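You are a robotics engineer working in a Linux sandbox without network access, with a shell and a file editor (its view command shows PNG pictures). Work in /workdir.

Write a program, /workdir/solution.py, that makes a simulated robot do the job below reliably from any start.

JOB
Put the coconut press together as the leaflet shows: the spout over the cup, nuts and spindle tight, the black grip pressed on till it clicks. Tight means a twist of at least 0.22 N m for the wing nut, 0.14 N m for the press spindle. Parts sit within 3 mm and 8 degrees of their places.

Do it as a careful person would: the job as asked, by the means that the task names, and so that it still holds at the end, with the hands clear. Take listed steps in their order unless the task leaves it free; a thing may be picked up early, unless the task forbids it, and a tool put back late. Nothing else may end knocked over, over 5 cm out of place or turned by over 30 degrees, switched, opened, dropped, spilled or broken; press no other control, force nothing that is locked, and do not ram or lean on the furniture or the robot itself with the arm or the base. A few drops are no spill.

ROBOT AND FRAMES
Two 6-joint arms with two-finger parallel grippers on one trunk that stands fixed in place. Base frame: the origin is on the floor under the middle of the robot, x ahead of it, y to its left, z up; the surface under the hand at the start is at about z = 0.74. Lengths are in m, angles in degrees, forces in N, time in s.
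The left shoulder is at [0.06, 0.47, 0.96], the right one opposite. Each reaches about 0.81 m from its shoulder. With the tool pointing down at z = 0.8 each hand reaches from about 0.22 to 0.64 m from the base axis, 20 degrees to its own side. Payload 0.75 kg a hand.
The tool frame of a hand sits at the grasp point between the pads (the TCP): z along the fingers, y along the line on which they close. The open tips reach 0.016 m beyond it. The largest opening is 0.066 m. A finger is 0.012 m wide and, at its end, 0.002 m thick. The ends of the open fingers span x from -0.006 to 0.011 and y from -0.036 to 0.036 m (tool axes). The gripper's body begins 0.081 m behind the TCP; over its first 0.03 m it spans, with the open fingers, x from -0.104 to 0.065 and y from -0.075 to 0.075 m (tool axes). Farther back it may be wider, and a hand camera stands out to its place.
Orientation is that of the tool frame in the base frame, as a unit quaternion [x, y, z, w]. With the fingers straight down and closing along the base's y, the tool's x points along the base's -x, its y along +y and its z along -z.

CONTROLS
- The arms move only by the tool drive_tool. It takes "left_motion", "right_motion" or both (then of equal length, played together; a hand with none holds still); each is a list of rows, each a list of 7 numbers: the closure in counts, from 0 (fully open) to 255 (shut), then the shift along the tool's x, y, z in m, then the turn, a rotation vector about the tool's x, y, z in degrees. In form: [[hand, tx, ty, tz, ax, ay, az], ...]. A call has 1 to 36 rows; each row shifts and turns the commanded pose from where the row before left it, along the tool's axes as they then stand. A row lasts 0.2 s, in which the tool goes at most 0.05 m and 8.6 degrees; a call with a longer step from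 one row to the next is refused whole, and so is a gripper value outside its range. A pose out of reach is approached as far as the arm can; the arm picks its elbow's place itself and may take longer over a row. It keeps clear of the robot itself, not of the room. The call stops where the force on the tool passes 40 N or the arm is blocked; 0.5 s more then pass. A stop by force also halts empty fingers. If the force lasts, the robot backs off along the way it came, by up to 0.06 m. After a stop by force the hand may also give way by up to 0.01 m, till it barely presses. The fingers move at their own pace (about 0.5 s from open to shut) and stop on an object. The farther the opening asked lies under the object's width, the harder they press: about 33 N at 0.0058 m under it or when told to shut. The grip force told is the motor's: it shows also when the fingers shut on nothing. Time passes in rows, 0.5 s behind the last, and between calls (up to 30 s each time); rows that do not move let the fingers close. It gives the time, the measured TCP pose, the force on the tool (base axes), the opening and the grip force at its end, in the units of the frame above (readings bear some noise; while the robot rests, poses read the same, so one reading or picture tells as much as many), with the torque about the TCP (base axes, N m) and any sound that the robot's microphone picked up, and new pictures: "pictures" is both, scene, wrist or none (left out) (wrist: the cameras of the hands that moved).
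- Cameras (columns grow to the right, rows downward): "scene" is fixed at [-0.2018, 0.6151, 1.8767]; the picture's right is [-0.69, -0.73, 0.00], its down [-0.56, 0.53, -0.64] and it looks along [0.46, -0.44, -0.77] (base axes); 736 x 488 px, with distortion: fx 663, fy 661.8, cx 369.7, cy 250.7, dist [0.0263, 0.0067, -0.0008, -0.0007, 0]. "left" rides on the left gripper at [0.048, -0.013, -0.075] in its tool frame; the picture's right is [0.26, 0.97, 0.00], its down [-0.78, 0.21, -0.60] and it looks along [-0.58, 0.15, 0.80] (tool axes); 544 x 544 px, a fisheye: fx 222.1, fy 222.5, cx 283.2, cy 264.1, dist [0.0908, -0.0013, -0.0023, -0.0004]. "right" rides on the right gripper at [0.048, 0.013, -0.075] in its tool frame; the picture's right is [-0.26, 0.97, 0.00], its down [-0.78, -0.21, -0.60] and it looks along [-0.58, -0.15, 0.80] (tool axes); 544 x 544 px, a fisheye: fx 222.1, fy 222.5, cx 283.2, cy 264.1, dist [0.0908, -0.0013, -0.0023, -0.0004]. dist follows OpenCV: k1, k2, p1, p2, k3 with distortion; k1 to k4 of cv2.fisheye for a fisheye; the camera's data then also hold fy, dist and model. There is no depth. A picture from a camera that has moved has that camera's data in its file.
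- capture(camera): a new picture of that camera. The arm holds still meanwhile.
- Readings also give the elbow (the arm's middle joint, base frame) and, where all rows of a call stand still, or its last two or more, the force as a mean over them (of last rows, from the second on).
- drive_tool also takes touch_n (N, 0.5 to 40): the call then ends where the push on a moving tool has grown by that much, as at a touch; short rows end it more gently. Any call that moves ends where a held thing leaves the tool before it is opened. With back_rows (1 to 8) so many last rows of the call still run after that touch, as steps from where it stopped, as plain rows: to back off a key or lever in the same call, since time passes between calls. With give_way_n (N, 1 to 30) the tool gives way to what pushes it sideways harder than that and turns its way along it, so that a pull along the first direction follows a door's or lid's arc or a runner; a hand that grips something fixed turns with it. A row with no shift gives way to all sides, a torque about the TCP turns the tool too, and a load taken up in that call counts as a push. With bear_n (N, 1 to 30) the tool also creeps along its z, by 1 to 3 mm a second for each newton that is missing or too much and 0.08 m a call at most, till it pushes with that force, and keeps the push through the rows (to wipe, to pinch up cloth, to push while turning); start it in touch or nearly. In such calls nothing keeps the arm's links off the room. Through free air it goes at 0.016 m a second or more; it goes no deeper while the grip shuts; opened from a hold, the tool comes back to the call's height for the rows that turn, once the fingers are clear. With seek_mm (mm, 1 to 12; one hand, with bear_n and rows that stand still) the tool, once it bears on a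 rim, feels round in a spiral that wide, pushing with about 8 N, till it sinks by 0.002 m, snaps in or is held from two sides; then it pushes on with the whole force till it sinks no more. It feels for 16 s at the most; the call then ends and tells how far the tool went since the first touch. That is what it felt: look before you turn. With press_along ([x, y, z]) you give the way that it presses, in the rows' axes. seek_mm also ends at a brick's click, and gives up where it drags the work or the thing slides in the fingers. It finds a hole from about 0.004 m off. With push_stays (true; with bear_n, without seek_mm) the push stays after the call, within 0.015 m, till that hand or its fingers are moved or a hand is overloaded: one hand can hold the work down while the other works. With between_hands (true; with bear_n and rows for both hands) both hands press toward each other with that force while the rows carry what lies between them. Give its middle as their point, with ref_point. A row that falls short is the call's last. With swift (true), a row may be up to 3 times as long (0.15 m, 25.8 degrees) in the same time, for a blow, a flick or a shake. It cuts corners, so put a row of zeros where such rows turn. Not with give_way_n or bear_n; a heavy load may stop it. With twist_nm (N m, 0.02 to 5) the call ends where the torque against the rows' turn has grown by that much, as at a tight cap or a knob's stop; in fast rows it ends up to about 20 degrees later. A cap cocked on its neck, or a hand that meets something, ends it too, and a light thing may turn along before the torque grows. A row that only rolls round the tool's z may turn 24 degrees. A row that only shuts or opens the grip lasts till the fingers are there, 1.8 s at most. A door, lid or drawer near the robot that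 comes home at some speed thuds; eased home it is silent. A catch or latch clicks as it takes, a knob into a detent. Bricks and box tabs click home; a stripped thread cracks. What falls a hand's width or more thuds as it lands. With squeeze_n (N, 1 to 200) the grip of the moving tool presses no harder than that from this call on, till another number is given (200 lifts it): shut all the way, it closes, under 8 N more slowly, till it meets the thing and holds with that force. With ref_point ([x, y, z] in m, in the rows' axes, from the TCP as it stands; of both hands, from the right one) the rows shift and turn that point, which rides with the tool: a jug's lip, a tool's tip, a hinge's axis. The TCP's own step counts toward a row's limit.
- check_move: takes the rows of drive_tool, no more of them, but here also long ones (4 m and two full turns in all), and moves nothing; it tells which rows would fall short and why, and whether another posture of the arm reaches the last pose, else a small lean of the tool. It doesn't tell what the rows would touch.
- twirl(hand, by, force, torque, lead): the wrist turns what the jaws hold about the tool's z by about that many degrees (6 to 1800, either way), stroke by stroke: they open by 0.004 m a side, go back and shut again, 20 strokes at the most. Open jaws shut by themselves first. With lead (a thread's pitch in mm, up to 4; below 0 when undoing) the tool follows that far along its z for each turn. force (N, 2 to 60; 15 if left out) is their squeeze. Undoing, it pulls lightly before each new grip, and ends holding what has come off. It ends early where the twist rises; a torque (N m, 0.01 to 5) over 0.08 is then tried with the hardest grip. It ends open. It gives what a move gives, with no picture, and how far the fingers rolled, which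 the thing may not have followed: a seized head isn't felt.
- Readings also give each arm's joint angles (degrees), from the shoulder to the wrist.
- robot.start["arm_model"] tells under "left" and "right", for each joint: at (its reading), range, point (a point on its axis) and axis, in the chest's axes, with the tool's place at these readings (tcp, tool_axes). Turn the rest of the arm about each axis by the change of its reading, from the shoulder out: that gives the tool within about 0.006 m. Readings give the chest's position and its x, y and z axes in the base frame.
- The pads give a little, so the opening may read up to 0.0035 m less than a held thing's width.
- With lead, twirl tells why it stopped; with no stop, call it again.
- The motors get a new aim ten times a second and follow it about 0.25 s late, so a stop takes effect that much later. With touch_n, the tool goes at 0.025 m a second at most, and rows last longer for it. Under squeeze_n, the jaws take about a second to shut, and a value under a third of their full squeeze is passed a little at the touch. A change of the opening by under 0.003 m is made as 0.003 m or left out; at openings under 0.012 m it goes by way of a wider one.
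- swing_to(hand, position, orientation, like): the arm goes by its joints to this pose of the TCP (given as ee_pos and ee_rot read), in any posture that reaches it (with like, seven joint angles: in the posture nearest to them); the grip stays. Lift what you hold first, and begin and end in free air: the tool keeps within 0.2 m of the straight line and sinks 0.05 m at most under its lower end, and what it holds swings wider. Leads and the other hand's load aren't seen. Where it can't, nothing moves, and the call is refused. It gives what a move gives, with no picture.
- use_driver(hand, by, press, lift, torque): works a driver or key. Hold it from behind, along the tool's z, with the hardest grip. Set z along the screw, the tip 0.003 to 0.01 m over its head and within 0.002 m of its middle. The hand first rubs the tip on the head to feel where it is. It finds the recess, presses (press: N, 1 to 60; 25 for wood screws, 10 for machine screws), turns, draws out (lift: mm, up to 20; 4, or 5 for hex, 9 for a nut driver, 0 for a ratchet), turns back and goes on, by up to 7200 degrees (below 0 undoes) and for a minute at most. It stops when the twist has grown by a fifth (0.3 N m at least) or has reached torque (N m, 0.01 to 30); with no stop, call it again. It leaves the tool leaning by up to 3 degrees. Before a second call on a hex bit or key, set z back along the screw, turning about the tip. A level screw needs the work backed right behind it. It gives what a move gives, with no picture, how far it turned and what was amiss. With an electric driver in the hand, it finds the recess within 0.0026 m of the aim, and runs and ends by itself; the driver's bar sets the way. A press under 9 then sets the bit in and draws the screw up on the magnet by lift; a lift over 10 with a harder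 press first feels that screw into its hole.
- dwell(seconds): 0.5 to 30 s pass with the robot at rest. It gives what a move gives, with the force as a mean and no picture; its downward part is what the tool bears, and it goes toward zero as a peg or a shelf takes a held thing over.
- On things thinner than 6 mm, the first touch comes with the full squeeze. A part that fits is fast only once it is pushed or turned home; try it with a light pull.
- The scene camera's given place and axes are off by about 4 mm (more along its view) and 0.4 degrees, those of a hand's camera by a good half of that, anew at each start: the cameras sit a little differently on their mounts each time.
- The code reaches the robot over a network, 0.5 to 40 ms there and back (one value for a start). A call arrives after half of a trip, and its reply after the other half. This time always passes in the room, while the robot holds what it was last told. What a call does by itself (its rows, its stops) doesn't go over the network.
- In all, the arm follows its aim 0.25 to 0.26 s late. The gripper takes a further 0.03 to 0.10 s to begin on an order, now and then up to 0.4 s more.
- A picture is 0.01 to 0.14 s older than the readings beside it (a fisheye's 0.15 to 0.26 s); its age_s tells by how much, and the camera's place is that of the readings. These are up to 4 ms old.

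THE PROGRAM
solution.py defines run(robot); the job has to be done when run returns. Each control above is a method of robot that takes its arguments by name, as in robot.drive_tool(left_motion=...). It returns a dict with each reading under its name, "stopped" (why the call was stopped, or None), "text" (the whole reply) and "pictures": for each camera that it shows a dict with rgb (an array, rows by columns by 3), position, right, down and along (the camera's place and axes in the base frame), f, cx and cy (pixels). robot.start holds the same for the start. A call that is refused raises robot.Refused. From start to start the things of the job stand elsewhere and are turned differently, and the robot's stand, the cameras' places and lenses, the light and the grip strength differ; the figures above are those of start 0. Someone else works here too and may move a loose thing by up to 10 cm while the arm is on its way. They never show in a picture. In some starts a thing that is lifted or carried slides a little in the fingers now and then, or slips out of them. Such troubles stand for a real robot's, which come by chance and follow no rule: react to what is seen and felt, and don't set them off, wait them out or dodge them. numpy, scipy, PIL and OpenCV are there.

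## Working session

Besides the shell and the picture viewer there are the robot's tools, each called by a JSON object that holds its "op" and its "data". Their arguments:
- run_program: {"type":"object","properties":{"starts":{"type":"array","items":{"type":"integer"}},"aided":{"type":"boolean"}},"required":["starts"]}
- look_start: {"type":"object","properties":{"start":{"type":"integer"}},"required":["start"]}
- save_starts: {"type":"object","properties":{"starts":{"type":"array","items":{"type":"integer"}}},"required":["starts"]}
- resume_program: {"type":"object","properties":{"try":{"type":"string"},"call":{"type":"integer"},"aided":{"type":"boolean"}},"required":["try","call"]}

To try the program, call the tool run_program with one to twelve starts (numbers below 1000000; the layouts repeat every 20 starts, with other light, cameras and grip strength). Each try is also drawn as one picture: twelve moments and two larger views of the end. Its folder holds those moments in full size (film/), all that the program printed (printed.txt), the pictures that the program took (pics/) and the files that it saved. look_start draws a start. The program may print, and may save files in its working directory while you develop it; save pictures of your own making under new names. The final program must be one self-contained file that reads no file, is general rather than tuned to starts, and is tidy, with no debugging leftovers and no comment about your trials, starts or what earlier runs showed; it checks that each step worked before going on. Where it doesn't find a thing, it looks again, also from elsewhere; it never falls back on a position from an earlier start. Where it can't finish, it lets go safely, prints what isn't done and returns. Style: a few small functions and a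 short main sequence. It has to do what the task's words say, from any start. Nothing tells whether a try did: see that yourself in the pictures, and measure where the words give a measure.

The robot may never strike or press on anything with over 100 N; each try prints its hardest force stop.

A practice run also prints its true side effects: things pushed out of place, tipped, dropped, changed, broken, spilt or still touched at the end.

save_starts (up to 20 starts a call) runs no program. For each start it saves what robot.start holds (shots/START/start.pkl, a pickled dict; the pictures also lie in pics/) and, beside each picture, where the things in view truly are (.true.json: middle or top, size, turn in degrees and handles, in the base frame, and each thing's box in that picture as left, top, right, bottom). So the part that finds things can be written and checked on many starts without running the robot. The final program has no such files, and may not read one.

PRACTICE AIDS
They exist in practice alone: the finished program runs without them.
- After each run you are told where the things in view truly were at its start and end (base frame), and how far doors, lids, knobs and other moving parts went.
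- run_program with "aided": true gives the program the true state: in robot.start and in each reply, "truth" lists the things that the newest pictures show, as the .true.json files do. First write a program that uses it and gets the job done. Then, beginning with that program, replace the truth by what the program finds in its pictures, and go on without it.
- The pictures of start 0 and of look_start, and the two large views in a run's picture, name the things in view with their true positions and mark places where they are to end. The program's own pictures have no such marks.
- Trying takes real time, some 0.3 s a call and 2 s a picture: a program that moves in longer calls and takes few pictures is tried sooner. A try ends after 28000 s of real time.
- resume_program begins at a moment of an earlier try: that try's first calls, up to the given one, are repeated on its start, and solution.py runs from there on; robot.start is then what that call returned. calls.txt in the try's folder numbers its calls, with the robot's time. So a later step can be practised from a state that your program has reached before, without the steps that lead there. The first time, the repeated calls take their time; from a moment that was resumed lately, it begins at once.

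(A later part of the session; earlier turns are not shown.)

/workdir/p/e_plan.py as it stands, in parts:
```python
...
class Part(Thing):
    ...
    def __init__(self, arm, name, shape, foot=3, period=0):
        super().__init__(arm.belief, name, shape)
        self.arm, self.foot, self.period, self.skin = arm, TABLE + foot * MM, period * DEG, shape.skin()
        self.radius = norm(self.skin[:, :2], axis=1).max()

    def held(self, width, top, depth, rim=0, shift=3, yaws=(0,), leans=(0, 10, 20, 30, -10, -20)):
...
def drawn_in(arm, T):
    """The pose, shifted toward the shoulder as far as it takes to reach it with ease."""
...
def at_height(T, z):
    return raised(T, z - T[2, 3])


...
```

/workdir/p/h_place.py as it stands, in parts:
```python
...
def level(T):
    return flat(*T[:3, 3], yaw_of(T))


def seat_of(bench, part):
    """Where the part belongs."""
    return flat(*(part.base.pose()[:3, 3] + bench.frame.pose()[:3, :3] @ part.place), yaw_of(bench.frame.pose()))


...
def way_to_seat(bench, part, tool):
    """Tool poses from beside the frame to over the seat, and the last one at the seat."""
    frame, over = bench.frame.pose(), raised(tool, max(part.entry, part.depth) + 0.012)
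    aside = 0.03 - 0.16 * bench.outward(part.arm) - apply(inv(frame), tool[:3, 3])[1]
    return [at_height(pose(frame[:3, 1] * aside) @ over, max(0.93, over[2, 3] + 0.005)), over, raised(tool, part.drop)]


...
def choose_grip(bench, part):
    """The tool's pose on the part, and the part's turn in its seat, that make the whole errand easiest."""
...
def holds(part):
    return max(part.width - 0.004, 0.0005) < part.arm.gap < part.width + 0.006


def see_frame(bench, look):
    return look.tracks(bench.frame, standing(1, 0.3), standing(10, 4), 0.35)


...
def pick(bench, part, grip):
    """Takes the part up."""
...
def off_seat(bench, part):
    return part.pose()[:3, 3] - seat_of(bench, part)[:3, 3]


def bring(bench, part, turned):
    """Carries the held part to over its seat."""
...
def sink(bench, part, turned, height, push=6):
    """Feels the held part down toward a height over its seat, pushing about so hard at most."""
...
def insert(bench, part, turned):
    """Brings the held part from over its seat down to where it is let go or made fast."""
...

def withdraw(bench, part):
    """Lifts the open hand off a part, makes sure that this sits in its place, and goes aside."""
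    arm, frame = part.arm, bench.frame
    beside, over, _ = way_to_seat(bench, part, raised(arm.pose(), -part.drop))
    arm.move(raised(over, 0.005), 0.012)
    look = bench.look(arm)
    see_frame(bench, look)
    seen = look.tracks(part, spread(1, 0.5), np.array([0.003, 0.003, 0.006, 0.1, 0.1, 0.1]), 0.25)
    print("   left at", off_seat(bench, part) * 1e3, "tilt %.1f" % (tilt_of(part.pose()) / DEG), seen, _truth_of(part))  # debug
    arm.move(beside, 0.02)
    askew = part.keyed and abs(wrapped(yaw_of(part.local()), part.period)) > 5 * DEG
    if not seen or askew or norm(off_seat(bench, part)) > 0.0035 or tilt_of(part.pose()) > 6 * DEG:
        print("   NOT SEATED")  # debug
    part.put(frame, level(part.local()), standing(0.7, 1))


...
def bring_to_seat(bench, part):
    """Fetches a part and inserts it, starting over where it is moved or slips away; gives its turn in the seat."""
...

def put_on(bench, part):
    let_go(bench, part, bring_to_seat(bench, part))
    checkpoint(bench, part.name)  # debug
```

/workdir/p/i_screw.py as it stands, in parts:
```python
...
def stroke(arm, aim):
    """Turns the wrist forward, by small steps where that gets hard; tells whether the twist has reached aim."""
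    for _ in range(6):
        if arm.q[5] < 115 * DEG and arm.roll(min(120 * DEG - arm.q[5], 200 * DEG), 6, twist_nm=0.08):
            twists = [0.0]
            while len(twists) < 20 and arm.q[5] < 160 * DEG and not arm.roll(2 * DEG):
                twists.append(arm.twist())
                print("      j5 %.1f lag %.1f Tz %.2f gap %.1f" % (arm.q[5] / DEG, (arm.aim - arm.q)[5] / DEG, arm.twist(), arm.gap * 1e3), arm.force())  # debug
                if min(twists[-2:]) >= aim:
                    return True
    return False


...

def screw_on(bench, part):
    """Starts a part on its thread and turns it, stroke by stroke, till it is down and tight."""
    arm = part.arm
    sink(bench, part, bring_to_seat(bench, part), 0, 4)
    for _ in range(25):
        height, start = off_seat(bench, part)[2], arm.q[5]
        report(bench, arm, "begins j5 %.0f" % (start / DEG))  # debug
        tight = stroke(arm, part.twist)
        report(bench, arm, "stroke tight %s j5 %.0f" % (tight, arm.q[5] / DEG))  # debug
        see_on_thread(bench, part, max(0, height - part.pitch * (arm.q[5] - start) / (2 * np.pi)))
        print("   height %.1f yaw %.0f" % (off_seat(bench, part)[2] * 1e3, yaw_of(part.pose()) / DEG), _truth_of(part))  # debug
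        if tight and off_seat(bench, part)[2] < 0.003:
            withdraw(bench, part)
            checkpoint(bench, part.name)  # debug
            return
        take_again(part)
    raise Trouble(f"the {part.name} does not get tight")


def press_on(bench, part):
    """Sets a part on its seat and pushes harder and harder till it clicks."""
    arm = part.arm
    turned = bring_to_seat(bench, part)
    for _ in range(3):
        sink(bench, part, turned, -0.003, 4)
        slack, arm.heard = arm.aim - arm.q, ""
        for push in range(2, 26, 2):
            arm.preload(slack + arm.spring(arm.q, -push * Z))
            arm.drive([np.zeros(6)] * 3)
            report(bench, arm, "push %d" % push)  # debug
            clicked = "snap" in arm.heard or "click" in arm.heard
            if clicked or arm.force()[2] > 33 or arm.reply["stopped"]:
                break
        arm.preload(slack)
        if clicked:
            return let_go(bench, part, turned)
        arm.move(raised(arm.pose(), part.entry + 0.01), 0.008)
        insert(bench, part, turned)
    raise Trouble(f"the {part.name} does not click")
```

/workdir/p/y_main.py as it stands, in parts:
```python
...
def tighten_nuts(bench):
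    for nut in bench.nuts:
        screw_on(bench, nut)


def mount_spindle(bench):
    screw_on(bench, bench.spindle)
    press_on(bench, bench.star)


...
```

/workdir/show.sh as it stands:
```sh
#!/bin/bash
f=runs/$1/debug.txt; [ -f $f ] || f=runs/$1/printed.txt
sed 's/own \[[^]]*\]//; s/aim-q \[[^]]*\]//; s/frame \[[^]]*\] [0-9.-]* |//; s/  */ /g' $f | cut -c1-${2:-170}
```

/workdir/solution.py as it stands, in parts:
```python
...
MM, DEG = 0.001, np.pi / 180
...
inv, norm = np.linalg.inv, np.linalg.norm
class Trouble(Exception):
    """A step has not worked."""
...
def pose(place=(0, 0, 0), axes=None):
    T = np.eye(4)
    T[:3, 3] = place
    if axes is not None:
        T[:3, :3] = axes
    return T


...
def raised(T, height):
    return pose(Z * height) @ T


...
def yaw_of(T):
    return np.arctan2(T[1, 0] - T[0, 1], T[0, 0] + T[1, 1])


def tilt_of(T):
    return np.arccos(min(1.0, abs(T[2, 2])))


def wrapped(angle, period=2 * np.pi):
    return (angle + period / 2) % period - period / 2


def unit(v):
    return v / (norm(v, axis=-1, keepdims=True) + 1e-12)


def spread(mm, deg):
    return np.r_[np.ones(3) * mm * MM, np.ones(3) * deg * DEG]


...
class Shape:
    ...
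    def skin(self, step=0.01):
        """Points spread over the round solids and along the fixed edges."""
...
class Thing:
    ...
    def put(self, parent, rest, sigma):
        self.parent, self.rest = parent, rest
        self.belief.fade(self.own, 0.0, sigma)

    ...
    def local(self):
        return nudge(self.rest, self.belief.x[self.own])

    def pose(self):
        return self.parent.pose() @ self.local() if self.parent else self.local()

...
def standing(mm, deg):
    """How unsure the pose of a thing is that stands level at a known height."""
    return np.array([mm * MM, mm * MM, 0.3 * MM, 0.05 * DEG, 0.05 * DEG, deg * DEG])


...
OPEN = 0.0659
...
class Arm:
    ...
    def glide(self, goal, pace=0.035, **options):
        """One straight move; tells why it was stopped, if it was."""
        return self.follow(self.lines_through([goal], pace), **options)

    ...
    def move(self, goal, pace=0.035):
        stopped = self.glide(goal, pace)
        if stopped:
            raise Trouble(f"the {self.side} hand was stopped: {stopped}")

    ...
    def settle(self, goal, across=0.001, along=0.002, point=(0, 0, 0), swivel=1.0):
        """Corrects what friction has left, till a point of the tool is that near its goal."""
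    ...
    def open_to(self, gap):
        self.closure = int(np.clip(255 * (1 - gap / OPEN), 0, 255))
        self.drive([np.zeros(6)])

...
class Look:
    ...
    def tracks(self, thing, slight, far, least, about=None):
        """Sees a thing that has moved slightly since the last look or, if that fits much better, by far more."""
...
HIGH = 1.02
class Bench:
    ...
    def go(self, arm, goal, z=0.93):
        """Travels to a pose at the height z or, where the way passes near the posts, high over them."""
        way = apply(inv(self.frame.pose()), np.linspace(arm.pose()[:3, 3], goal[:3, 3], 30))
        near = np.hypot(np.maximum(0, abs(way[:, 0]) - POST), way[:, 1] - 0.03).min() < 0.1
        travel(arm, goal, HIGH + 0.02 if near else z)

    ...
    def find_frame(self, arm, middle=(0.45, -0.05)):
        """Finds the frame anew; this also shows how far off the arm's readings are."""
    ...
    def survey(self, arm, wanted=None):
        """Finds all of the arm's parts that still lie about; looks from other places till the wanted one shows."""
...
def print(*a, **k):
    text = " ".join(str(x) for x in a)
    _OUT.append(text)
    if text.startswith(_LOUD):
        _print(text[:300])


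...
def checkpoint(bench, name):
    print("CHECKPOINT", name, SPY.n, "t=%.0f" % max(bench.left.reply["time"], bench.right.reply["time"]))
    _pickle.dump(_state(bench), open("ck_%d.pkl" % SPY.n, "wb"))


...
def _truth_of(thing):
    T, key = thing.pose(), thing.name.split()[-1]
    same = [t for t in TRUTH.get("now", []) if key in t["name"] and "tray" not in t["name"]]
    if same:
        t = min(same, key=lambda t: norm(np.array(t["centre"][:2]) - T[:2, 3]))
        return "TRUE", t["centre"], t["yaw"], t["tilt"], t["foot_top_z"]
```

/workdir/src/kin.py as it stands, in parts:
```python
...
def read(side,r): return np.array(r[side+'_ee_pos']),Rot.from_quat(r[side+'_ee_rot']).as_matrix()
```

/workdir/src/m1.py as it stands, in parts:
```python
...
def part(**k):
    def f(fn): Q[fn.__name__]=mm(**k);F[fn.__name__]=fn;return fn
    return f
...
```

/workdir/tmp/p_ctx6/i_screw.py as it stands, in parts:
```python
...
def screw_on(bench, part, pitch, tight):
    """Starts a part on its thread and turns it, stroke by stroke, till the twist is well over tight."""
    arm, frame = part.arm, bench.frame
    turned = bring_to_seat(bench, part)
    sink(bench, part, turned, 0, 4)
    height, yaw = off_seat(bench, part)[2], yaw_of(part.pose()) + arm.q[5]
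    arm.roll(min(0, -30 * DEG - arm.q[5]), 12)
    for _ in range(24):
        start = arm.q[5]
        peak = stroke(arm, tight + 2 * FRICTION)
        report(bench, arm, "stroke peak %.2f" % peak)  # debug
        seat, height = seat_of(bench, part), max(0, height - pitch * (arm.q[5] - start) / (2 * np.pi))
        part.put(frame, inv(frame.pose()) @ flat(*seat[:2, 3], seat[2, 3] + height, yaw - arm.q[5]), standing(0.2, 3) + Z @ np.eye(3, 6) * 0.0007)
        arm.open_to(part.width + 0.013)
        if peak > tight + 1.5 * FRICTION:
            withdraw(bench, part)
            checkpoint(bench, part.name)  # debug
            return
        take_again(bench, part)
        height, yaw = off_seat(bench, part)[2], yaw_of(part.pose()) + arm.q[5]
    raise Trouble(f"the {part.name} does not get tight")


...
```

```bash
cd /workdir; ./show.sh 025_start2 170 | grep -E "PART|j5|height|left at|#[0-9]+ drive|JUMP|False" | sed 's/tcp \[[^]]*\]//' | cut -c1-140 | head -170
```

```text
PART wing nut
#606 begins j5 -5:  gap 38.9 F [-6. -7.3 3.9] T [-0.04 -0.12 0.03] 
#607 stroke tight False j5 120:  gap 39.1 F [-8.7 -8.8 8.1] T [ 0.07 -0.03 0.04] 
 height 6.4 yaw -161 ('TRUE', [0.39, -0.095, 0.951], -160.0, 0, [0.94, 0.962])
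#614 begins j5 -150:  gap 22.1 F [3.3 3.1 0.1] T [-0.02 0.07 0.02] 
#616 stroke tight False j5 120:  gap 22.3 F [-0.9 -2.1 -2.6] T [-0.06 -0.05 0.07] 
 height 5.7 yaw -29 ('TRUE', [0.39, -0.095, 0.95], -28.0, 0, [0.939, 0.961])
#621 begins j5 -102:  gap 22.3 F [-0.9 -1.2 0.7] T [ 0.06 -0.01 0.04] 
#623 stroke tight False j5 120:  gap 22.8 F [-1.7 -1.5 0.9] T [0.01 0.01 0.04] 
 height 5.5 yaw 158 ('TRUE', [0.39, -0.095, 0.949], 158.0, 0, [0.938, 0.96])
#632 begins j5 -109:  gap 22.8 F [-1.2 -0.5 0.4] T [ 0.03 -0.02 0.01] 
#634 stroke tight False j5 120:  gap 22.1 F [-1.1 -1.3 1.5] T [0.01 0.06 0.09] 
 height 4.9 yaw 156 ('TRUE', [0.39, -0.095, 0.949], -24.0, 0, [0.938, 0.96])
#640 begins j5 -108:  gap 22.1 F [ 1.9 2.1 -0.7] T [-0.06 0.04 -0.01] 
#642 stroke tight False j5 120:  gap 22.5 F [ 0.1 -1.3 -0.7] T [0.01 0.02 0.08] 
 height 4.7 yaw 159 ('TRUE', [0.39, -0.095, 0.948], 158.0, 0, [0.937, 0.959])
#647 begins j5 -110:  gap 22.5 F [ 0.4 -0.3 0.7] T [-0.09 0.01 0.02] 
#649 stroke tight False j5 120:  gap 22.1 F [0.7 0. 1.6] T [-0.09 0.04 0.06] 
 height 3.3 yaw -30 ('TRUE', [0.39, -0.095, 0.948], -29.0, 0, [0.937, 0.959])
#654 begins j5 -102:  gap 22.1 F [-0.7 -0.3 -0.5] T [ 0.03 -0.02 0. ] 
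#656 stroke tight False j5 120:  gap 22.5 F [-0.8 -1.4 1.3] T [ 0.06 -0.01 0.04] 
 height 3.2 yaw 157 ('TRUE', [0.39, -0.095, 0.947], 157.0, 0, [0.936, 0.958])
#661 begins j5 -109:  gap 22.5 F [ 1.2 2.2 -1.4] T [ 0.03 -0.05 -0.03] 
#663 stroke tight False j5 120:  gap 21.6 F [0.7 1.1 1.4] T [-0.09 0.06 0.04] 
 height 1.9 yaw 152 ('TRUE', [0.39, -0.095, 0.946], -27.0, 0, [0.935, 0.957])
#668 begins j5 -103:  gap 22.5 F [-0.5 -1.1 1.2] T [-0.06 0.03 -0.02] 
#670 stroke tight False j5 120:  gap 22.1 F [-1.5 -2.3 2.2] T [0.02 0.02 0.02] 
 height 1.3 yaw 154 ('TRUE', [0.39, -0.095, 0.946], 155.0, 0, [0.935, 0.957])
#676 begins j5 -105:  gap 22.1 F [3.4 3.7 0.8] T [-0.07 0.03 0.01] 
#678 stroke tight False j5 120:  gap 22.3 F [-0.2 -1.5 -0.8] T [0.01 0. 0.04] 
 height 0.7 yaw 157 ('TRUE', [0.39, -0.095, 0.945], -22.0, 0, [0.934, 0.956])
#683 begins j5 -108:  gap 22.3 F [-2.7 -2.6 -1.1] T [ 0.04 -0.03 0. ] 
#685 stroke tight False j5 120:  gap 22.5 F [-1.8 -2.2 2.7] T [-0.01 0.04 0.09] 
 height 0.2 yaw 149 ('TRUE', [0.39, -0.095, 0.944], 149.0, 0, [0.933, 0.955])
#690 begins j5 -100:  gap 22.5 F [ 1.7 2.1 -0.2] T [ 0.02 0. -0.03] 
#692 stroke tight False j5 120:  gap 22.3 F [ 1.5 0.2 -2.9] T [-0.07 0.02 0.07] 
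 height -0.4 yaw 156 ('TRUE', [0.39, -0.095, 0.944], -23.0, 0, [0.933, 0.955])
#697 begins j5 -107:  gap 22.3 F [-3.8 -2.9 -1. ] T [ 0.04 -0.04 0.03] 
 #698 drive_tool: stopped in row 11 (right hand): the torque grew by the amount asked; the commanded pose is now the measured one 
 j5 -49.0 lag 0.0 Tz 0.02 gap 22.3 [-0.2 -0.6 -0.4]
 j5 -47.1 lag 0.2 Tz 0.01 gap 22.3 [-0.6 -1.5 0. ]
 j5 -45.7 lag 0.7 Tz 0.03 gap 22.3 [1.6 1. 2.6]
 j5 -44.0 lag 1.0 Tz 0.16 gap 22.5 [-0.7 -1.6 0.2]
 j5 -41.8 lag 0.9 Tz 0.15 gap 22.8 [ 0.3 -0.3 0.8]
 j5 -40.0 lag 1.1 Tz 0.17 gap 22.8 [0.1 0.2 0.5]
 j5 -38.3 lag 1.3 Tz 0.15 gap 22.8 [-0.2 0.6 -0.2]
 j5 -36.4 lag 1.4 Tz 0.21 gap 22.8 [ 0.4 -1.6 0.1]
 j5 -34.3 lag 1.3 Tz 0.21 gap 23.0 [-1.3 -0.9 -0.1]
 j5 -33.0 lag 2.0 Tz 0.25 gap 23.0 [2.3 0.6 2.1]
 j5 -30.8 lag 1.9 Tz 0.29 gap 23.0 [2.4 1.2 2.8]
 j5 -28.8 lag 1.8 Tz 0.27 gap 23.0 [-0.8 -1.4 0.2]
 j5 -27.4 lag 2.4 Tz 0.34 gap 23.0 [ 0.5 -1.5 -0.7]
 j5 -25.1 lag 2.2 Tz 0.36 gap 23.2 [-2.2 -1.7 0.1]
 j5 -23.5 lag 2.6 Tz 0.37 gap 23.2 [-0.2 -1. 0.6]
 j5 -21.6 lag 2.7 Tz 0.41 gap 23.2 [ 1.8 -0.5 1.2]
 j5 -19.8 lag 2.9 Tz 0.45 gap 23.5 [2. 0.7 1.9]
 j5 -18.0 lag 3.0 Tz 0.48 gap 23.5 [ 1.1 -0.3 0.4]
#716 stroke tight True j5 -18:  gap 23.5 F [ 1.1 -0.3 0.4] T [-0.06 -0.05 0.48] 
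 height -0.5 yaw -61 ('TRUE', [0.39, -0.095, 0.944], -62.0, 0, [0.933, 0.955])
 left at [-0.34 -0.46 0.41] tilt 0.6 True ('TRUE', [0.39, -0.095, 0.944], -62.0, 0, [0.933, 0.955])
PART wing nut
#751 begins j5 -2:  gap 38.9 F [-0.8 -2. 8. ] T [-0.18 0.05 0.02] 
#752 stroke tight False j5 120:  gap 38.9 F [-1.4 -3.2 9.6] T [-0.04 0.01 0.05] 
 height 6.8 yaw -144 ('TRUE', [0.267, -0.009, 0.951], -142.0, 0, [0.94, 0.962])
#759 begins j5 -150:  gap 21.9 F [-0.7 -2.1 0.4] T [-0.07 0. -0.03] 
#761 stroke tight False j5 120:  gap 22.3 F [-1.6 -3.1 1.7] T [-0.02 0.08 0.03] 
 height 5.4 yaw 167 ('TRUE', [0.267, -0.009, 0.95], -11.0, 0, [0.939, 0.961])
#767 begins j5 -101:  gap 22.3 F [ 0.6 1.4 -0.4] T [-0.02 0.02 0. ] 
#769 stroke tight False j5 120:  gap 22.3 F [-0.5 -3.2 -2.3] T [ 0.05 -0.04 0.07] 
 height 4.6 yaw 172 ('TRUE', [0.267, -0.009, 0.949], 173.0, 0, [0.938, 0.96])
#777 begins j5 -106:  gap 22.3 F [ 2.1 3.2 -0.4] T [-0.09 0.06 0. ] 
#779 stroke tight False j5 120:  gap 22.1 F [-1.2 -3.8 -2.3] T [ 0.04 -0.02 0.03] 
 height 4.0 yaw 175 ('TRUE', [0.267, -0.009, 0.949], -4.0, 0, [0.938, 0.96])
#784 begins j5 -110:  gap 22.1 F [0.5 2. 1.3] T [-0.05 0.01 0.01] 
#786 stroke tight False j5 120:  gap 22.3 F [-1.5 -2.4 -1.2] T [0.08 0. 0.01] 
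 height 3.4 yaw 172 ('TRUE', [0.267, -0.009, 0.948], 173.0, 0, [0.937, 0.959])
#791 begins j5 -106:  gap 22.3 F [ 1.7 3. -0.8] T [-0.04 0.02 0.02] 
#793 stroke tight False j5 120:  gap 22.8 F [-0.2 -2.1 -1.5] T [ 0.01 -0.03 0.09] 
 height 2.5 yaw 170 ('TRUE', [0.267, -0.009, 0.948], -9.0, 0, [0.937, 0.959])
#800 begins j5 -103:  gap 22.8 F [ 2.4 3.4 -0.1] T [-0.1 -0.01 0.05] 
#802 stroke tight False j5 120:  gap 20.5 F [-0.3 -2.7 -1.8] T [ 0.05 -0.04 0.03] 
 height 1.9 yaw 164 ('TRUE', [0.267, -0.009, 0.947], 165.0, 0, [0.936, 0.958])
#807 begins j5 -98:  gap 22.5 F [-0.2 -2.7 0.3] T [ 0.07 -0.03 0. ] 
#809 stroke tight False j5 120:  gap 22.1 F [-0.5 -2.5 1.6] T [0.01 0.05 0.07] 
 height 1.1 yaw 171 ('TRUE', [0.266, -0.009, 0.946], -8.0, 0, [0.935, 0.957])
#814 begins j5 -105:  gap 22.1 F [1.9 3.7 0.7] T [-0.01 0.06 0.02] 
#816 stroke tight False j5 120:  gap 22.3 F [-0.1 -0.7 -1.7] T [ 0.03 -0.01 0.02] 
 height 0.5 yaw 172 ('TRUE', [0.266, -0.009, 0.946], 173.0, 0, [0.935, 0.957])
#821 begins j5 -106:  gap 22.3 F [-0.5 -1.8 0.6] T [ 0.05 -0.02 0.03] 
#823 stroke tight False j5 120:  gap 22.3 F [-0.1 -2.1 1.6] T [ 0.02 -0.03 0.05] 
 height 0.0 yaw 168 ('TRUE', [0.266, -0.009, 0.945], -10.0, 0, [0.934, 0.956])
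#829 begins j5 -102:  gap 22.3 F [ 1.9 1.9 -0.4] T [-0.13 0.04 0.03] 
#831 stroke tight False j5 120:  gap 22.3 F [ 0. -2.6 -1.8] T [ 0.05 -0.04 0.05] 
 height -0.5 yaw 168 ('TRUE', [0.266, -0.009, 0.944], 169.0, 0, [0.933, 0.955])
#837 begins j5 -101:  gap 22.3 F [-1.9 -3.8 0. ] T [-0.08 0.04 0. ] 
#839 stroke tight False j5 120:  gap 22.3 F [-0.2 -2.4 3.4] T [-0.05 0.12 0.09] 
 height -0.6 yaw 171 ('TRUE', [0.266, -0.009, 0.944], -8.0, 0, [0.933, 0.955])
#845 begins j5 -105:  gap 22.3 F [-0.5 0.1 -2.4] T [ 0.06 -0.03 -0.01] 
 #846 drive_tool: stopped in row 11 (right hand): the torque grew by the amount asked; the commanded pose is now the measured one 
 j5 -45.4 lag 0.8 Tz 0.06 gap 22.5 [1.5 0.8 2.7]
 j5 -43.6 lag 1.0 Tz 0.14 gap 22.8 [-0.1 0.9 4.7]
 j5 -42.1 lag 1.6 Tz 0.13 gap 22.8 [ 0.5 0.1 -0.3]
 j5 -39.8 lag 1.3 Tz 0.16 gap 22.8 [0.8 1.5 4.3]
 j5 -38.0 lag 1.4 Tz 0.17 gap 22.8 [ 0.6 -0.6 -0.5]
 j5 -36.4 lag 1.9 Tz 0.20 gap 22.8 [ 0.7 -0.8 -0.7]
 j5 -34.6 lag 2.1 Tz 0.15 gap 22.8 [ 0.4 -1. 0.2]
 j5 -32.7 lag 2.1 Tz 0.22 gap 22.8 [ 0. -1.1 0.1]
 j5 -30.8 lag 2.2 Tz 0.22 gap 23.0 [ 0.3 -0.3 -0.1]
 j5 -29.1 lag 2.5 Tz 0.27 gap 23.0 [ 0.2 -1.2 -0.9]
 j5 -26.8 lag 2.2 Tz 0.29 gap 23.0 [0.7 0.3 2.9]
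 j5 -25.1 lag 2.5 Tz 0.33 gap 23.0 [ 0.2 -1.8 0. ]
 j5 -23.3 lag 2.7 Tz 0.34 gap 23.0 [ 0.7 -0.9 0.1]
 j5 -21.7 lag 3.1 Tz 0.37 gap 23.0 [-0.1 -1.8 -0.5]
 j5 -19.6 lag 3.0 Tz 0.41 gap 23.0 [ 0.4 -0.2 -0.4]
 j5 -17.9 lag 3.3 Tz 0.40 gap 23.2 [ 0.8 -0.8 -0.8]
 j5 -16.0 lag 3.4 Tz 0.44 gap 23.5 [ 0.7 -1.4 -0.3]
 j5 -14.2 lag 3.6 Tz 0.49 gap 23.5 [ 1.3 -1.1 0.9]
#864 stroke tight True j5 -14:  gap 23.5 F [ 1.3 -1.1 0.9] T [ 0.14 -0.05 0.49] 
 height -0.9 yaw 131 ('TRUE', [0.266, -0.009, 0.944], -49.0, 0, [0.933, 0.955])
 left at [ 0.08 -0.34 -0.58] tilt 0.1 True ('TRUE', [0.266, -0.009, 0.944], -49.0, 0, [0.933, 0.955])
PART spindle
#914 begins j5 3:  gap 29.2 F [-4.2 -4.9 8.8] T [0.16 0.1 0.03] 
#915 stroke tight False j5 119:  gap 29.2 F [ 0.9 -0.2 12.4] T [-0.31 0.23 0.03] 
 height 10.7 yaw 145 ('TRUE', [0.328, -0.053, 0.944], -151.0, 0, [0.914, 0.974])
#922 begins j5 -147:  gap 29.0 F [ 4. 5.2 -0.1] T [0.03 0.01 0.02] 
#924 stroke tight False j5 120:  gap 29.0 F [4.1 6.5 0.1] T [-0.1 0.24 0.06] 
 height 9.6 yaw 145 ('TRUE', [0.328, -0.053, 0.942], -57.0, 0, [0.912, 0.972])
#932 begins j5 -147:  gap 29.0 F [-1.1 -1.1 3.7] T [ 0. -0.05 0.01] 
#934 stroke tight False j5 120:  gap 29.0 F [1.3 1.9 3. ] T [-0.11 0.29 0.07] 
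 height 8.5 yaw 145 ('TRUE', [0.328, -0.053, 0.941], 36.0, 0, [0.911, 0.971])
#940 begins j5 -147:  gap 29.2 F [ 0. 1.3 -3.8] T [-0.06 -0.13 -0.03] 
#942 stroke tight False j5 120:  gap 29.0 F [ 1.8 1.6 -5.7] T [0.03 0.15 0.06] 
 height 7.5 yaw 145 ('TRUE', [0.328, -0.053, 0.94], 129.0, 0, [0.91, 0.97])
#947 begins j5 -147:  gap 29.0 F [2.4 2.5 0.2] T [-0.15 -0.04 -0.01] 
#949 stroke tight False j5 120:  gap 29.0 F [ 3.2 5. -0.3] T [-0.1 0.23 0.08] 
 height 6.1 yaw 145 ('TRUE', [0.328, -0.053, 0.939], -137.0, 0, [0.909, 0.969])
#953 begins j5 -147:  gap 29.2 F [-0.1 -1.2 -0.5] T [ 0.05 -0.05 0.01] 
#955 stroke tight False j5 120:  gap 29.2 F [1.6 1.9 0.1] T [0.11 0.05 0.04] 
 height 4.8 yaw 145 ('TRUE', [0.328, -0.053, 0.937], -43.0, 0, [0.907, 0.967])
#960 begins j5 -147:  gap 29.2 F [-1.9 -3.1 2.6] T [-0.09 0. 0.01] 
#962 stroke tight False j5 120:  gap 29.0 F [-2. -3.7 1. ] T [-0.28 0.39 0.07] 
 height 3.6 yaw 145 ('TRUE', [0.328, -0.053, 0.936], 53.0, 0, [0.906, 0.966])
#967 begins j5 -147:  gap 29.0 F [ 2.8 4.8 -0.6] T [-0.13 0.18 0.02] 
#969 stroke tight False j5 120:  gap 29.0 F [ 4.4 4.6 -3.1] T [0.13 0.09 0.08] 
 height 2.4 yaw 145 ('TRUE', [0.328, -0.053, 0.935], 145.0, 0, [0.905, 0.965])
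#974 begins j5 -147:  gap 29.2 F [-2.6 -4.5 0.2] T [ 0.25 -0.01 -0.04] 
 #975 drive_tool: stopped in row 29 (right hand): the torque grew by the amount asked; the commanded pose is now the measured one 
 j5 14.8 lag 2.0 Tz 0.01 gap 29.0 [ 0.5 0.3 -0.3]
 j5 16.0 lag 2.9 Tz 0.16 gap 29.0 [0.4 1.1 1.2]
 j5 18.0 lag 2.8 Tz 0.19 gap 29.0 [0.8 0.4 1.2]
 j5 19.9 lag 2.9 Tz 0.20 gap 29.0 [-0.8 -1.9 -2.4]
 j5 22.0 lag 2.9 Tz 0.19 gap 29.0 [ 0.5 -0.4 1. ]
 j5 23.9 lag 2.9 Tz 0.24 gap 29.0 [-0.2 -1.7 -2.9]
 j5 25.9 lag 3.0 Tz 0.23 gap 29.0 [-0.7 -2.5 -3.1]
 j5 27.7 lag 3.2 Tz 0.26 gap 29.0 [-1.4 -2.1 -3.4]
 j5 29.7 lag 3.1 Tz 0.28 gap 29.0 [-0.4 -2.2 -2.1]
 j5 31.5 lag 3.3 Tz 0.25 gap 29.0 [-0.5 -2.8 -2.9]
 j5 32.8 lag 4.0 Tz 0.43 gap 29.0 [ 0. -2.6 -2.4]
 j5 33.6 lag 5.2 Tz 0.55 gap 29.2 [ 0.8 -0.4 0.2]
#987 stroke tight True j5 34:  gap 29.2 F [ 0.8 -0.4 0.2] T [-0.01 0.1 0.55] 
 height 0.3 yaw 145 ('TRUE', [0.328, -0.053, 0.934], -34.0, 0, [0.904, 0.964])
 left at [-0.26 -0.08 -0.01] tilt 0.2 True ('TRUE', [0.328, -0.053, 0.934], -34.0, 0, [0.904, 0.964])
PART star grip
 #1009 sees spindle False 0.06/0.38 moved [0. 0. 0.] | err [-2.1 -3.5 -0. ] tilt 0.0 true 0
 #1011 sees spindle False 0.16/0.47 moved [0. 0. 0.] | err [-2.1 -3.6 -0. ] tilt 0.0 true 0
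 #1021 sees spindle False 0.00/0.15 moved [0. 0. 0.] | err [-2.3 -3.5 0.1] tilt 0.0 true 0
 #1023 sees spindle False 0.00/0.15 moved [0. 0. 0.] | err [-2. -3.4 -0.1] tilt 0.0 true 0
 #1035 drive_tool: None heard: snap
 left at [-0.25 -0.38 0.2 ] tilt 1.2 True ('TRUE', [0.328, -0.053, 0.968], -35.0, 0, [0.953, 0.982])
```

View /workdir/runs/025_start2/film.png

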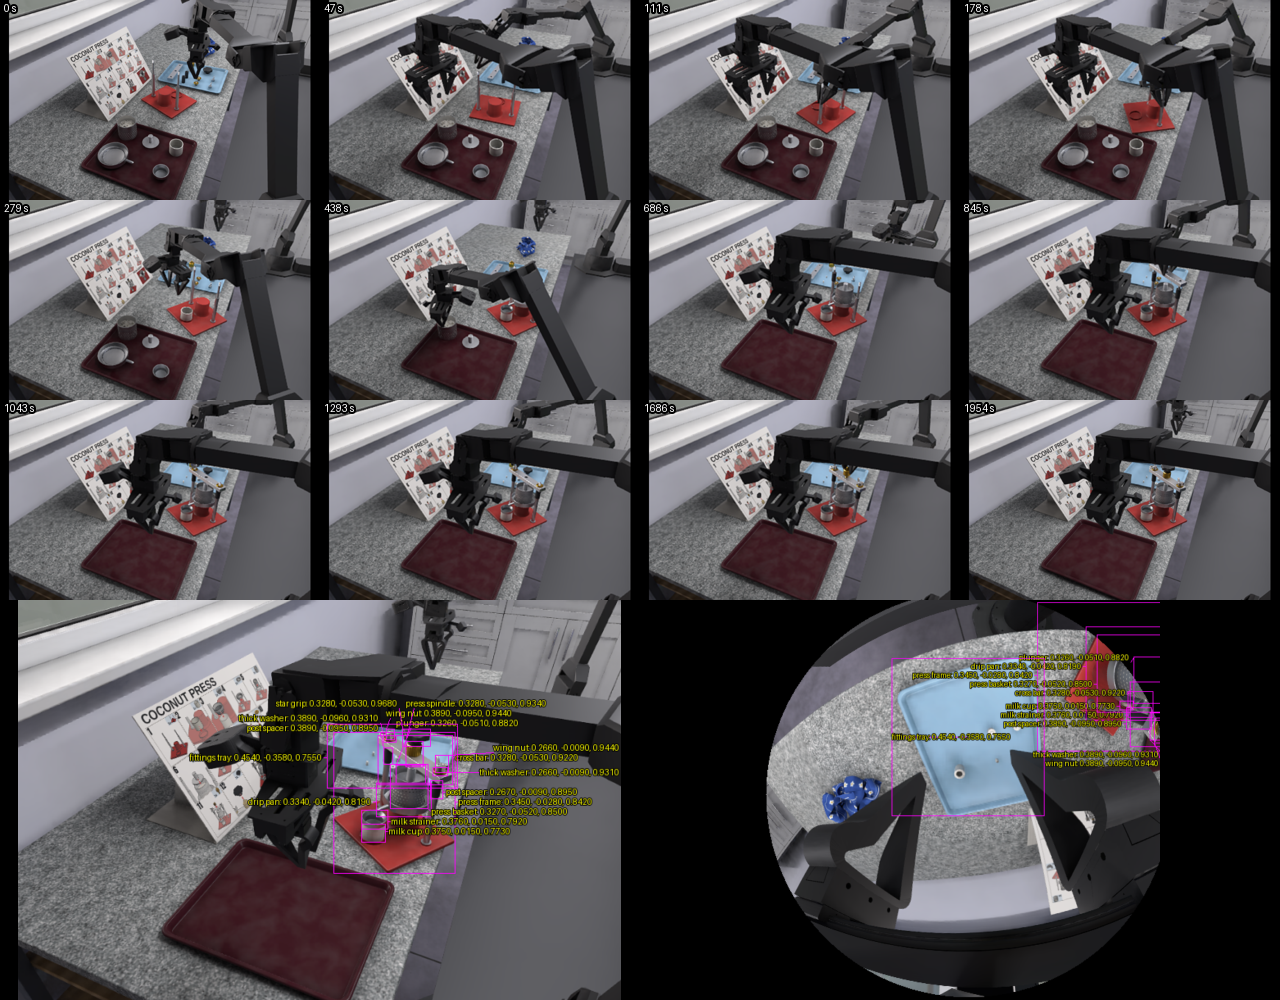

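```bash
cd /workdir
python3 - <<'E'
def sub(f,a,b):
    s=open(f).read(); assert s.count(a)==1,(f,a,s.count(a)); open(f,'w').write(s.replace(a,b))
s=open('p/h_place.py').read()
head=s[:s.index('def withdraw')]
new='''def is_seated(bench, part):
    """Whether a new picture shows the free part in its place."""
    look = bench.look(part.arm)
    see_frame(bench, look)
    seen = look.tracks(part, spread(1, 0.5), np.array([0.003, 0.003, 0.005, 0.1, 0.1, 0.1]), 0.3)
    off, askew = off_seat(bench, part), part.keyed and abs(wrapped(yaw_of(part.local()), part.period)) > 5 * DEG
    print("   left at", off * 1e3, "tilt %.1f" % (tilt_of(part.pose()) / DEG), seen, _truth_of(part))  # debug
    return seen and not askew and norm(off[:2]) < 0.003 and off[2] < 0.003 and tilt_of(part.pose()) < 6 * DEG


def withdraw(bench, part):
    """Lifts the open hand off a part, makes sure that this sits in its place, and goes aside."""
    arm, frame = part.arm, bench.frame
    beside, over, _ = way_to_seat(bench, part, raised(arm.pose(), -part.drop))
    for shift in (0.005 * Z, 0.02 * Z, 0.02 * (Z + unit((beside - over)[:3, 3]))):
        arm.move(drawn_in(arm, pose(shift) @ over), 0.012)
        seated = is_seated(bench, part)
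        if seated:
            height = (inv(frame.pose()) @ seat_of(bench, part))[2, 3]
            part.put(frame, at_height(level(part.local()), height), standing(0.7, 1))
            break
    arm.move(beside, 0.02)
    if not seated:
        raise Trouble(f"the {part.name} does not sit in its place")


def let_go(bench, part, turned):
    part.arm.open_to(min(OPEN, part.width + 0.012))
    part.put(bench.frame, inv(bench.frame.pose()) @ seat_of(bench, part) @ turned, spread(1, 1))
    withdraw(bench, part)


def free_hand(bench, part):
    """Ends a failed errand: what the hand still holds is put back where it was taken from."""
    arm = part.arm
    if part.parent is arm and holds(part):
        arm.move(raised(arm.pose(), max(0.02, part.entry + 0.015 - off_seat(bench, part)[2]) * (arm.pose()[2, 3] < HIGH)), 0.01)
        goal = part.source @ inv(part.local())
        bench.go(arm, raised(goal, 0.04))
        arm.settle(raised(goal, 0.03))
        arm.glide(goal, 0.005, touch_n=8)
    arm.open_to(min(OPEN, max(arm.gap, part.width + 0.012)))
    arm.move(drawn_in(arm, raised(arm.pose(), 0.04)), 0.012)
    part.parent = part.rest = None


def mount(bench, part, finish):
    """Fetches a part, inserts it and finishes with it; starts over where it is moved or slips away."""
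    print("PART", part.name)  # debug
    for _ in range(5):
        if part.rest is None:
            bench.survey(part.arm, part)
        grip, turned = choose_grip(bench, part)
        try:
            pick(bench, part, grip)
            bring(bench, part, turned)
            checkpoint(bench, part.name + " brought")  # debug
            insert(bench, part, turned)
            finish(bench, part, turned)
            checkpoint(bench, part.name)  # debug
            return
        except Trouble as trouble:
            print(f"Starting over: {trouble}")
            free_hand(bench, part)
            if part.source is not None:
                bench.find_frame(part.arm, bench.frame.pose()[:2, 3])
    raise Trouble(f"the {part.name} could not be put in its place")


'''
open('p/h_place.py','w').write(head+new)
sub('p/e_plan.py','''        self.radius = norm(self.skin[:, :2], axis=1).max()
''','''        self.radius, self.source = norm(self.skin[:, :2], axis=1).max(), None
''')
sub('p/i_screw.py','''def screw_on(bench, part):''','''def screw_tight(bench, part, turned):''')
sub('p/i_screw.py','''    sink(bench, part, bring_to_seat(bench, part), 0, 4)''','''    sink(bench, part, turned, 0, 4)''')
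sub('p/i_screw.py','''            withdraw(bench, part)
            checkpoint(bench, part.name)  # debug
            return
''','''            return withdraw(bench, part)
''')
sub('p/i_screw.py','''if min(twists[-2:]) >= aim:''','''if np.mean(twists[-2:]) >= aim:''')
sub('p/i_screw.py','''def press_on(bench, part):
    """Sets a part on its seat and pushes harder and harder till it clicks."""
    arm = part.arm
    turned = bring_to_seat(bench, part)
''','''def press_home(bench, part, turned):
    """Pushes a part onto its seat, harder and harder, till it clicks."""
    arm = part.arm
''')
s=open('p/y_main.py').read()
s=s.replace('put_on(bench, part)','mount(bench, part, let_go)').replace('screw_on(bench, nut)','mount(bench, nut, screw_tight)').replace('screw_on(bench, bench.spindle)','mount(bench, bench.spindle, screw_tight)').replace('press_on(bench, bench.star)','mount(bench, bench.star, press_home)')
open('p/y_main.py','w').write(s)
E
python3 build.py debug; python3 -c "import ast;ast.parse(open('solution.py').read())"; python3 -m pyflakes solution.py 2>/dev/null | head
```

```text
1714 lines
```

{"op": "run_program", "data": {"starts": [27,28,29,30,31], "aided": true}}

```text
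start 27: the program ran to its end; ended at 1800 s after 953 calls; force stops 0; side effects: none; picture: runs/026_start27/film.png
truly, at the start (base frame, m): press frame middle [0.459, -0.091, 0.842], turned -6.0 degrees; milk cup middle [0.319, 0.206, 0.764], turned -94.0 degrees; milk strainer middle [0.336, 0.32, 0.755], turned -94.0 degrees; drip pan middle [0.503, 0.312, 0.757], turned -94.0 degrees; press basket middle [0.523, 0.186, 0.778], turned -94.0 degrees; plunger middle [0.421, 0.196, 0.762], turned -94.0 degrees; post spacer middle [0.489, -0.299, 0.763], turned -85.0 degrees; post spacer middle [0.494, -0.354, 0.763], turned -85.0 degrees; cross bar middle [0.572, -0.377, 0.75], turned -85.0 degrees; thick washer middle [0.42, -0.305, 0.757], turned -85.0 degrees; thick washer middle [0.424, -0.36, 0.757], turned -85.0 degrees; wing nut middle [0.345, -0.317, 0.754], turned -85.0 degrees; wing nut middle [0.352, -0.388, 0.754], turned -85.0 degrees; press spindle middle [0.502, -0.444, 0.776], turned -85.0 degrees; star grip middle [0.408, -0.462, 0.757], turned -85.0 degrees; fittings tray middle [0.462, -0.387, 0.755], turned -85.0 degrees
truly, at the end (base frame, m): press frame middle [0.343, -0.017, 0.842], turned 155.0 degrees; milk strainer middle [0.364, 0.031, 0.792], turned -88.0 degrees; drip pan middle [0.335, -0.032, 0.819], turned 159.0 degrees; press basket middle [0.329, -0.043, 0.85], turned 138.0 degrees; plunger middle [0.329, -0.043, 0.882], turned 31.0 degrees; post spacer middle [0.398, -0.076, 0.895], turned -65.0 degrees; post spacer middle [0.262, -0.013, 0.895], turned -51.0 degrees; cross bar middle [0.33, -0.044, 0.922], turned 155.0 degrees; thick washer middle [0.263, -0.012, 0.931], turned -140.0 degrees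; thick washer middle [0.399, -0.076, 0.931], turned -171.0 degrees; wing nut middle [0.262, -0.013, 0.944], turned -52.0 degrees; wing nut middle [0.398, -0.076, 0.944], turned -65.0 degrees; press spindle middle [0.33, -0.044, 0.934], turned -34.0 degrees; star grip middle [0.33, -0.044, 0.968], turned -24.0 degrees; fittings tray middle [0.46, -0.387, 0.755], turned -85.0 degrees; basket tray middle [0.427, 0.264, 0.748], turned -94.0 degrees
Starting over: the wing nut is no longer where it was
The press is put together.
calls 953 cpu 94

start 28: the program ran to its end; ended at 1836 s after 996 calls; force stops 0; side effects: none; picture: runs/026_start28/film.png
truly, at the start (base frame, m): press frame middle [0.475, -0.111, 0.842], turned -17.0 degrees; milk cup middle [0.359, 0.11, 0.764], turned -82.0 degrees; milk strainer middle [0.354, 0.225, 0.755], turned -82.0 degrees; drip pan middle [0.519, 0.249, 0.757], turned -82.0 degrees; press basket middle [0.563, 0.13, 0.778], turned -82.0 degrees; plunger middle [0.461, 0.121, 0.762], turned -82.0 degrees; post spacer middle [0.504, -0.302, 0.763], turned -91.0 degrees; post spacer middle [0.503, -0.357, 0.763], turned -91.0 degrees; cross bar middle [0.578, -0.388, 0.75], turned -91.0 degrees; thick washer middle [0.434, -0.301, 0.757], turned -91.0 degrees; thick washer middle [0.433, -0.356, 0.757], turned -91.0 degrees; wing nut middle [0.359, -0.305, 0.754], turned -91.0 degrees; wing nut middle [0.358, -0.377, 0.754], turned -91.0 degrees; press spindle middle [0.502, -0.447, 0.776], turned -91.0 degrees; star grip middle [0.407, -0.456, 0.757], turned -91.0 degrees; fittings tray middle [0.468, -0.387, 0.755], turned -91.0 degrees
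truly, at the end (base frame, m): press frame middle [0.306, -0.057, 0.842], turned 178.0 degrees; milk strainer middle [0.307, -0.004, 0.793], turned -39.0 degrees; drip pan middle [0.305, -0.074, 0.819], turned 179.0 degrees; press basket middle [0.304, -0.088, 0.85], turned -114.0 degrees; plunger middle [0.304, -0.089, 0.882], turned -24.0 degrees; post spacer middle [0.379, -0.09, 0.896], turned -122.0 degrees; post spacer middle [0.229, -0.085, 0.893], turned -92.0 degrees; cross bar middle [0.303, -0.089, 0.921], turned 178.0 degrees; thick washer middle [0.228, -0.086, 0.929], turned 58.0 degrees; thick washer middle [0.378, -0.091, 0.931], turned -152.0 degrees; wing nut middle [0.379, -0.091, 0.944], turned -75.0 degrees; wing nut middle [0.229, -0.086, 0.942], turned -60.0 degrees; press spindle middle [0.303, -0.089, 0.933], turned -29.0 degrees; star grip middle [0.303, -0.089, 0.967], turned -32.0 degrees; fittings tray middle [0.467, -0.387, 0.755], turned -91.0 degrees; basket tray middle [0.454, 0.188, 0.748], turned -83.0 degrees
Starting over: the wing nut is no longer where it was
The press is put together.
calls 996 cpu 95

start 29: the program ran to its end; ended at 1938 s after 1064 calls; force stops 0; side effects: none; picture: runs/026_start29/film.png
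truly, at the start (base frame, m): press frame middle [0.527, 0.025, 0.842], turned -103.0 degrees; milk cup middle [0.326, 0.244, 0.764], turned -93.0 degrees; milk strainer middle [0.342, 0.358, 0.755], turned -93.0 degrees; drip pan middle [0.509, 0.351, 0.757], turned -93.0 degrees; press basket middle [0.53, 0.225, 0.778], turned -93.0 degrees; plunger middle [0.429, 0.235, 0.762], turned -93.0 degrees; post spacer middle [0.494, -0.174, 0.763], turned -85.0 degrees; post spacer middle [0.499, -0.228, 0.763], turned -85.0 degrees; cross bar middle [0.576, -0.252, 0.75], turned -85.0 degrees; thick washer middle [0.425, -0.18, 0.757], turned -85.0 degrees; thick washer middle [0.429, -0.234, 0.757], turned -85.0 degrees; wing nut middle [0.35, -0.191, 0.754], turned -85.0 degrees; wing nut middle [0.357, -0.263, 0.754], turned -85.0 degrees; press spindle middle [0.507, -0.318, 0.776], turned -85.0 degrees; star grip middle [0.413, -0.336, 0.757], turned -85.0 degrees; fittings tray middle [0.467, -0.261, 0.755], turned -85.0 degrees
truly, at the end (base frame, m): press frame middle [0.339, -0.014, 0.842], turned 175.0 degrees; milk strainer middle [0.344, 0.038, 0.792], turned -83.0 degrees; drip pan middle [0.336, -0.031, 0.819], turned 176.0 degrees; press basket middle [0.336, -0.044, 0.85], turned 159.0 degrees; plunger middle [0.336, -0.045, 0.882], turned 22.0 degrees; post spacer middle [0.411, -0.05, 0.895], turned -75.0 degrees; post spacer middle [0.261, -0.037, 0.895], turned -119.0 degrees; cross bar middle [0.335, -0.044, 0.922], turned 175.0 degrees; thick washer middle [0.262, -0.037, 0.931], turned -135.0 degrees; thick washer middle [0.41, -0.05, 0.931], turned 31.0 degrees; wing nut middle [0.411, -0.05, 0.944], turned -70.0 degrees; wing nut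 middle [0.262, -0.038, 0.944], turned -64.0 degrees; press spindle middle [0.335, -0.044, 0.934], turned -44.0 degrees; star grip middle [0.335, -0.044, 0.968], turned -35.0 degrees; basket tray middle [0.434, 0.303, 0.748], turned -93.0 degrees; fittings tray middle [0.465, -0.262, 0.755], turned -85.0 degrees
The press is put together.
calls 1064 cpu 99

start 30: the program ran to its end; ended at 874 s after 484 calls; force stops 0; side effects: none; picture: runs/026_start30/film.png
truly, at the start (base frame, m): press frame middle [0.452, 0.031, 0.842], turned 159.0 degrees; milk cup middle [0.34, 0.322, 0.764], turned -101.0 degrees; milk strainer middle [0.371, 0.433, 0.755], turned -101.0 degrees; drip pan middle [0.536, 0.403, 0.757], turned -101.0 degrees; press basket middle [0.54, 0.276, 0.778], turned -101.0 degrees; plunger middle [0.44, 0.299, 0.762], turned -101.0 degrees; post spacer middle [0.494, -0.221, 0.763], turned -89.0 degrees; post spacer middle [0.495, -0.276, 0.763], turned -89.0 degrees; cross bar middle [0.57, -0.306, 0.75], turned -89.0 degrees; thick washer middle [0.424, -0.222, 0.757], turned -89.0 degrees; thick washer middle [0.425, -0.277, 0.757], turned -89.0 degrees; wing nut middle [0.349, -0.228, 0.754], turned -90.0 degrees; wing nut middle [0.35, -0.3, 0.754], turned -89.0 degrees; press spindle middle [0.495, -0.366, 0.776], turned -89.0 degrees; star grip middle [0.401, -0.377, 0.757], turned -89.0 degrees; fittings tray middle [0.46, -0.307, 0.755], turned -89.0 degrees
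truly, at the end (base frame, m): press frame middle [0.363, -0.024, 0.842], turned 152.0 degrees; milk cup middle [0.387, 0.024, 0.773], turned 171.0 degrees; milk strainer middle [0.388, 0.023, 0.792], turned -128.0 degrees; drip pan middle [0.355, -0.039, 0.819], turned 155.0 degrees; press basket middle [0.349, -0.051, 0.85], turned 127.0 degrees; plunger middle [0.35, -0.051, 0.882], turned 22.0 degrees; post spacer middle [0.415, -0.085, 0.895], turned 108.0 degrees; post spacer middle [0.283, -0.016, 0.895], turned -41.0 degrees; cross bar middle [0.349, -0.051, 0.922], turned 152.0 degrees; thick washer middle [0.415, -0.086, 0.935], turned -147.0 degrees; thick washer middle [0.416, -0.086, 0.931], turned -176.0 degrees; wing nut middle [0.348, -0.228, 0.754], turned -89.0 degrees; wing nut middle [0.349, -0.3, 0.754], turned -89.0 degrees; press spindle middle [0.495, -0.367, 0.776], turned -89.0 degrees; star grip middle [0.4, -0.378, 0.757], turned -89.0 degrees; basket tray middle [0.455, 0.366, 0.748], turned -101.0 degrees
Starting over: the washer does not sit in its place
Starting over: the washer does not sit in its place
Stopped: the washer is not to be seen. Not finished: spacers, cross bar, washers; wing nuts; spindle, star grip.
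calls 484 cpu 59

start 31: the program ran to its end; ended at 850 s after 489 calls; force stops 0; side effects: none; picture: runs/026_start31/film.png
truly, at the start (base frame, m): press frame middle [0.493, -0.069, 0.842], turned 110.0 degrees; milk cup middle [0.337, 0.193, 0.764], turned -86.0 degrees; milk strainer middle [0.34, 0.308, 0.755], turned -86.0 degrees; drip pan middle [0.506, 0.321, 0.757], turned -86.0 degrees; press basket middle [0.542, 0.199, 0.778], turned -86.0 degrees; plunger middle [0.44, 0.197, 0.762], turned -86.0 degrees; post spacer middle [0.501, -0.288, 0.763], turned -91.0 degrees; post spacer middle [0.5, -0.343, 0.763], turned -91.0 degrees; cross bar middle [0.575, -0.374, 0.75], turned -91.0 degrees; thick washer middle [0.431, -0.286, 0.757], turned -91.0 degrees; thick washer middle [0.43, -0.341, 0.757], turned -91.0 degrees; wing nut middle [0.356, -0.29, 0.754], turned -91.0 degrees; wing nut middle [0.355, -0.362, 0.754], turned -91.0 degrees; press spindle middle [0.499, -0.432, 0.776], turned -91.0 degrees; star grip middle [0.403, -0.441, 0.757], turned -91.0 degrees; fittings tray middle [0.465, -0.372, 0.755], turned -91.0 degrees
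truly, at the end (base frame, m): press frame middle [0.357, -0.036, 0.842], turned 158.0 degrees; milk cup middle [0.376, 0.012, 0.773], turned -152.0 degrees; milk strainer middle [0.376, 0.013, 0.792], turned -78.0 degrees; drip pan middle [0.351, -0.052, 0.819], turned 160.0 degrees; press basket middle [0.346, -0.065, 0.85], turned 164.0 degrees; plunger middle [0.347, -0.065, 0.882], turned 117.0 degrees; post spacer middle [0.415, -0.092, 0.895], turned -158.0 degrees; post spacer middle [0.276, -0.036, 0.895], turned -23.0 degrees; cross bar middle [0.345, -0.063, 0.922], turned 158.0 degrees; thick washer middle [0.276, -0.035, 0.931], turned -143.0 degrees; thick washer middle [0.416, -0.092, 0.931], turned -173.0 degrees; wing nut middle [0.356, -0.29, 0.754], turned -91.0 degrees; wing nut middle [0.355, -0.362, 0.754], turned -91.0 degrees; press spindle middle [0.498, -0.432, 0.776], turned -91.0 degrees; star grip middle [0.403, -0.441, 0.757], turned -91.0 degrees; fittings tray middle [0.465, -0.372, 0.755], turned -91.0 degrees
Starting over: the washer does not sit in its place
Stopped: the washer is not to be seen. Not finished: spacers, cross bar, washers; wing nuts; spindle, star grip.
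calls 489 cpu 55
```

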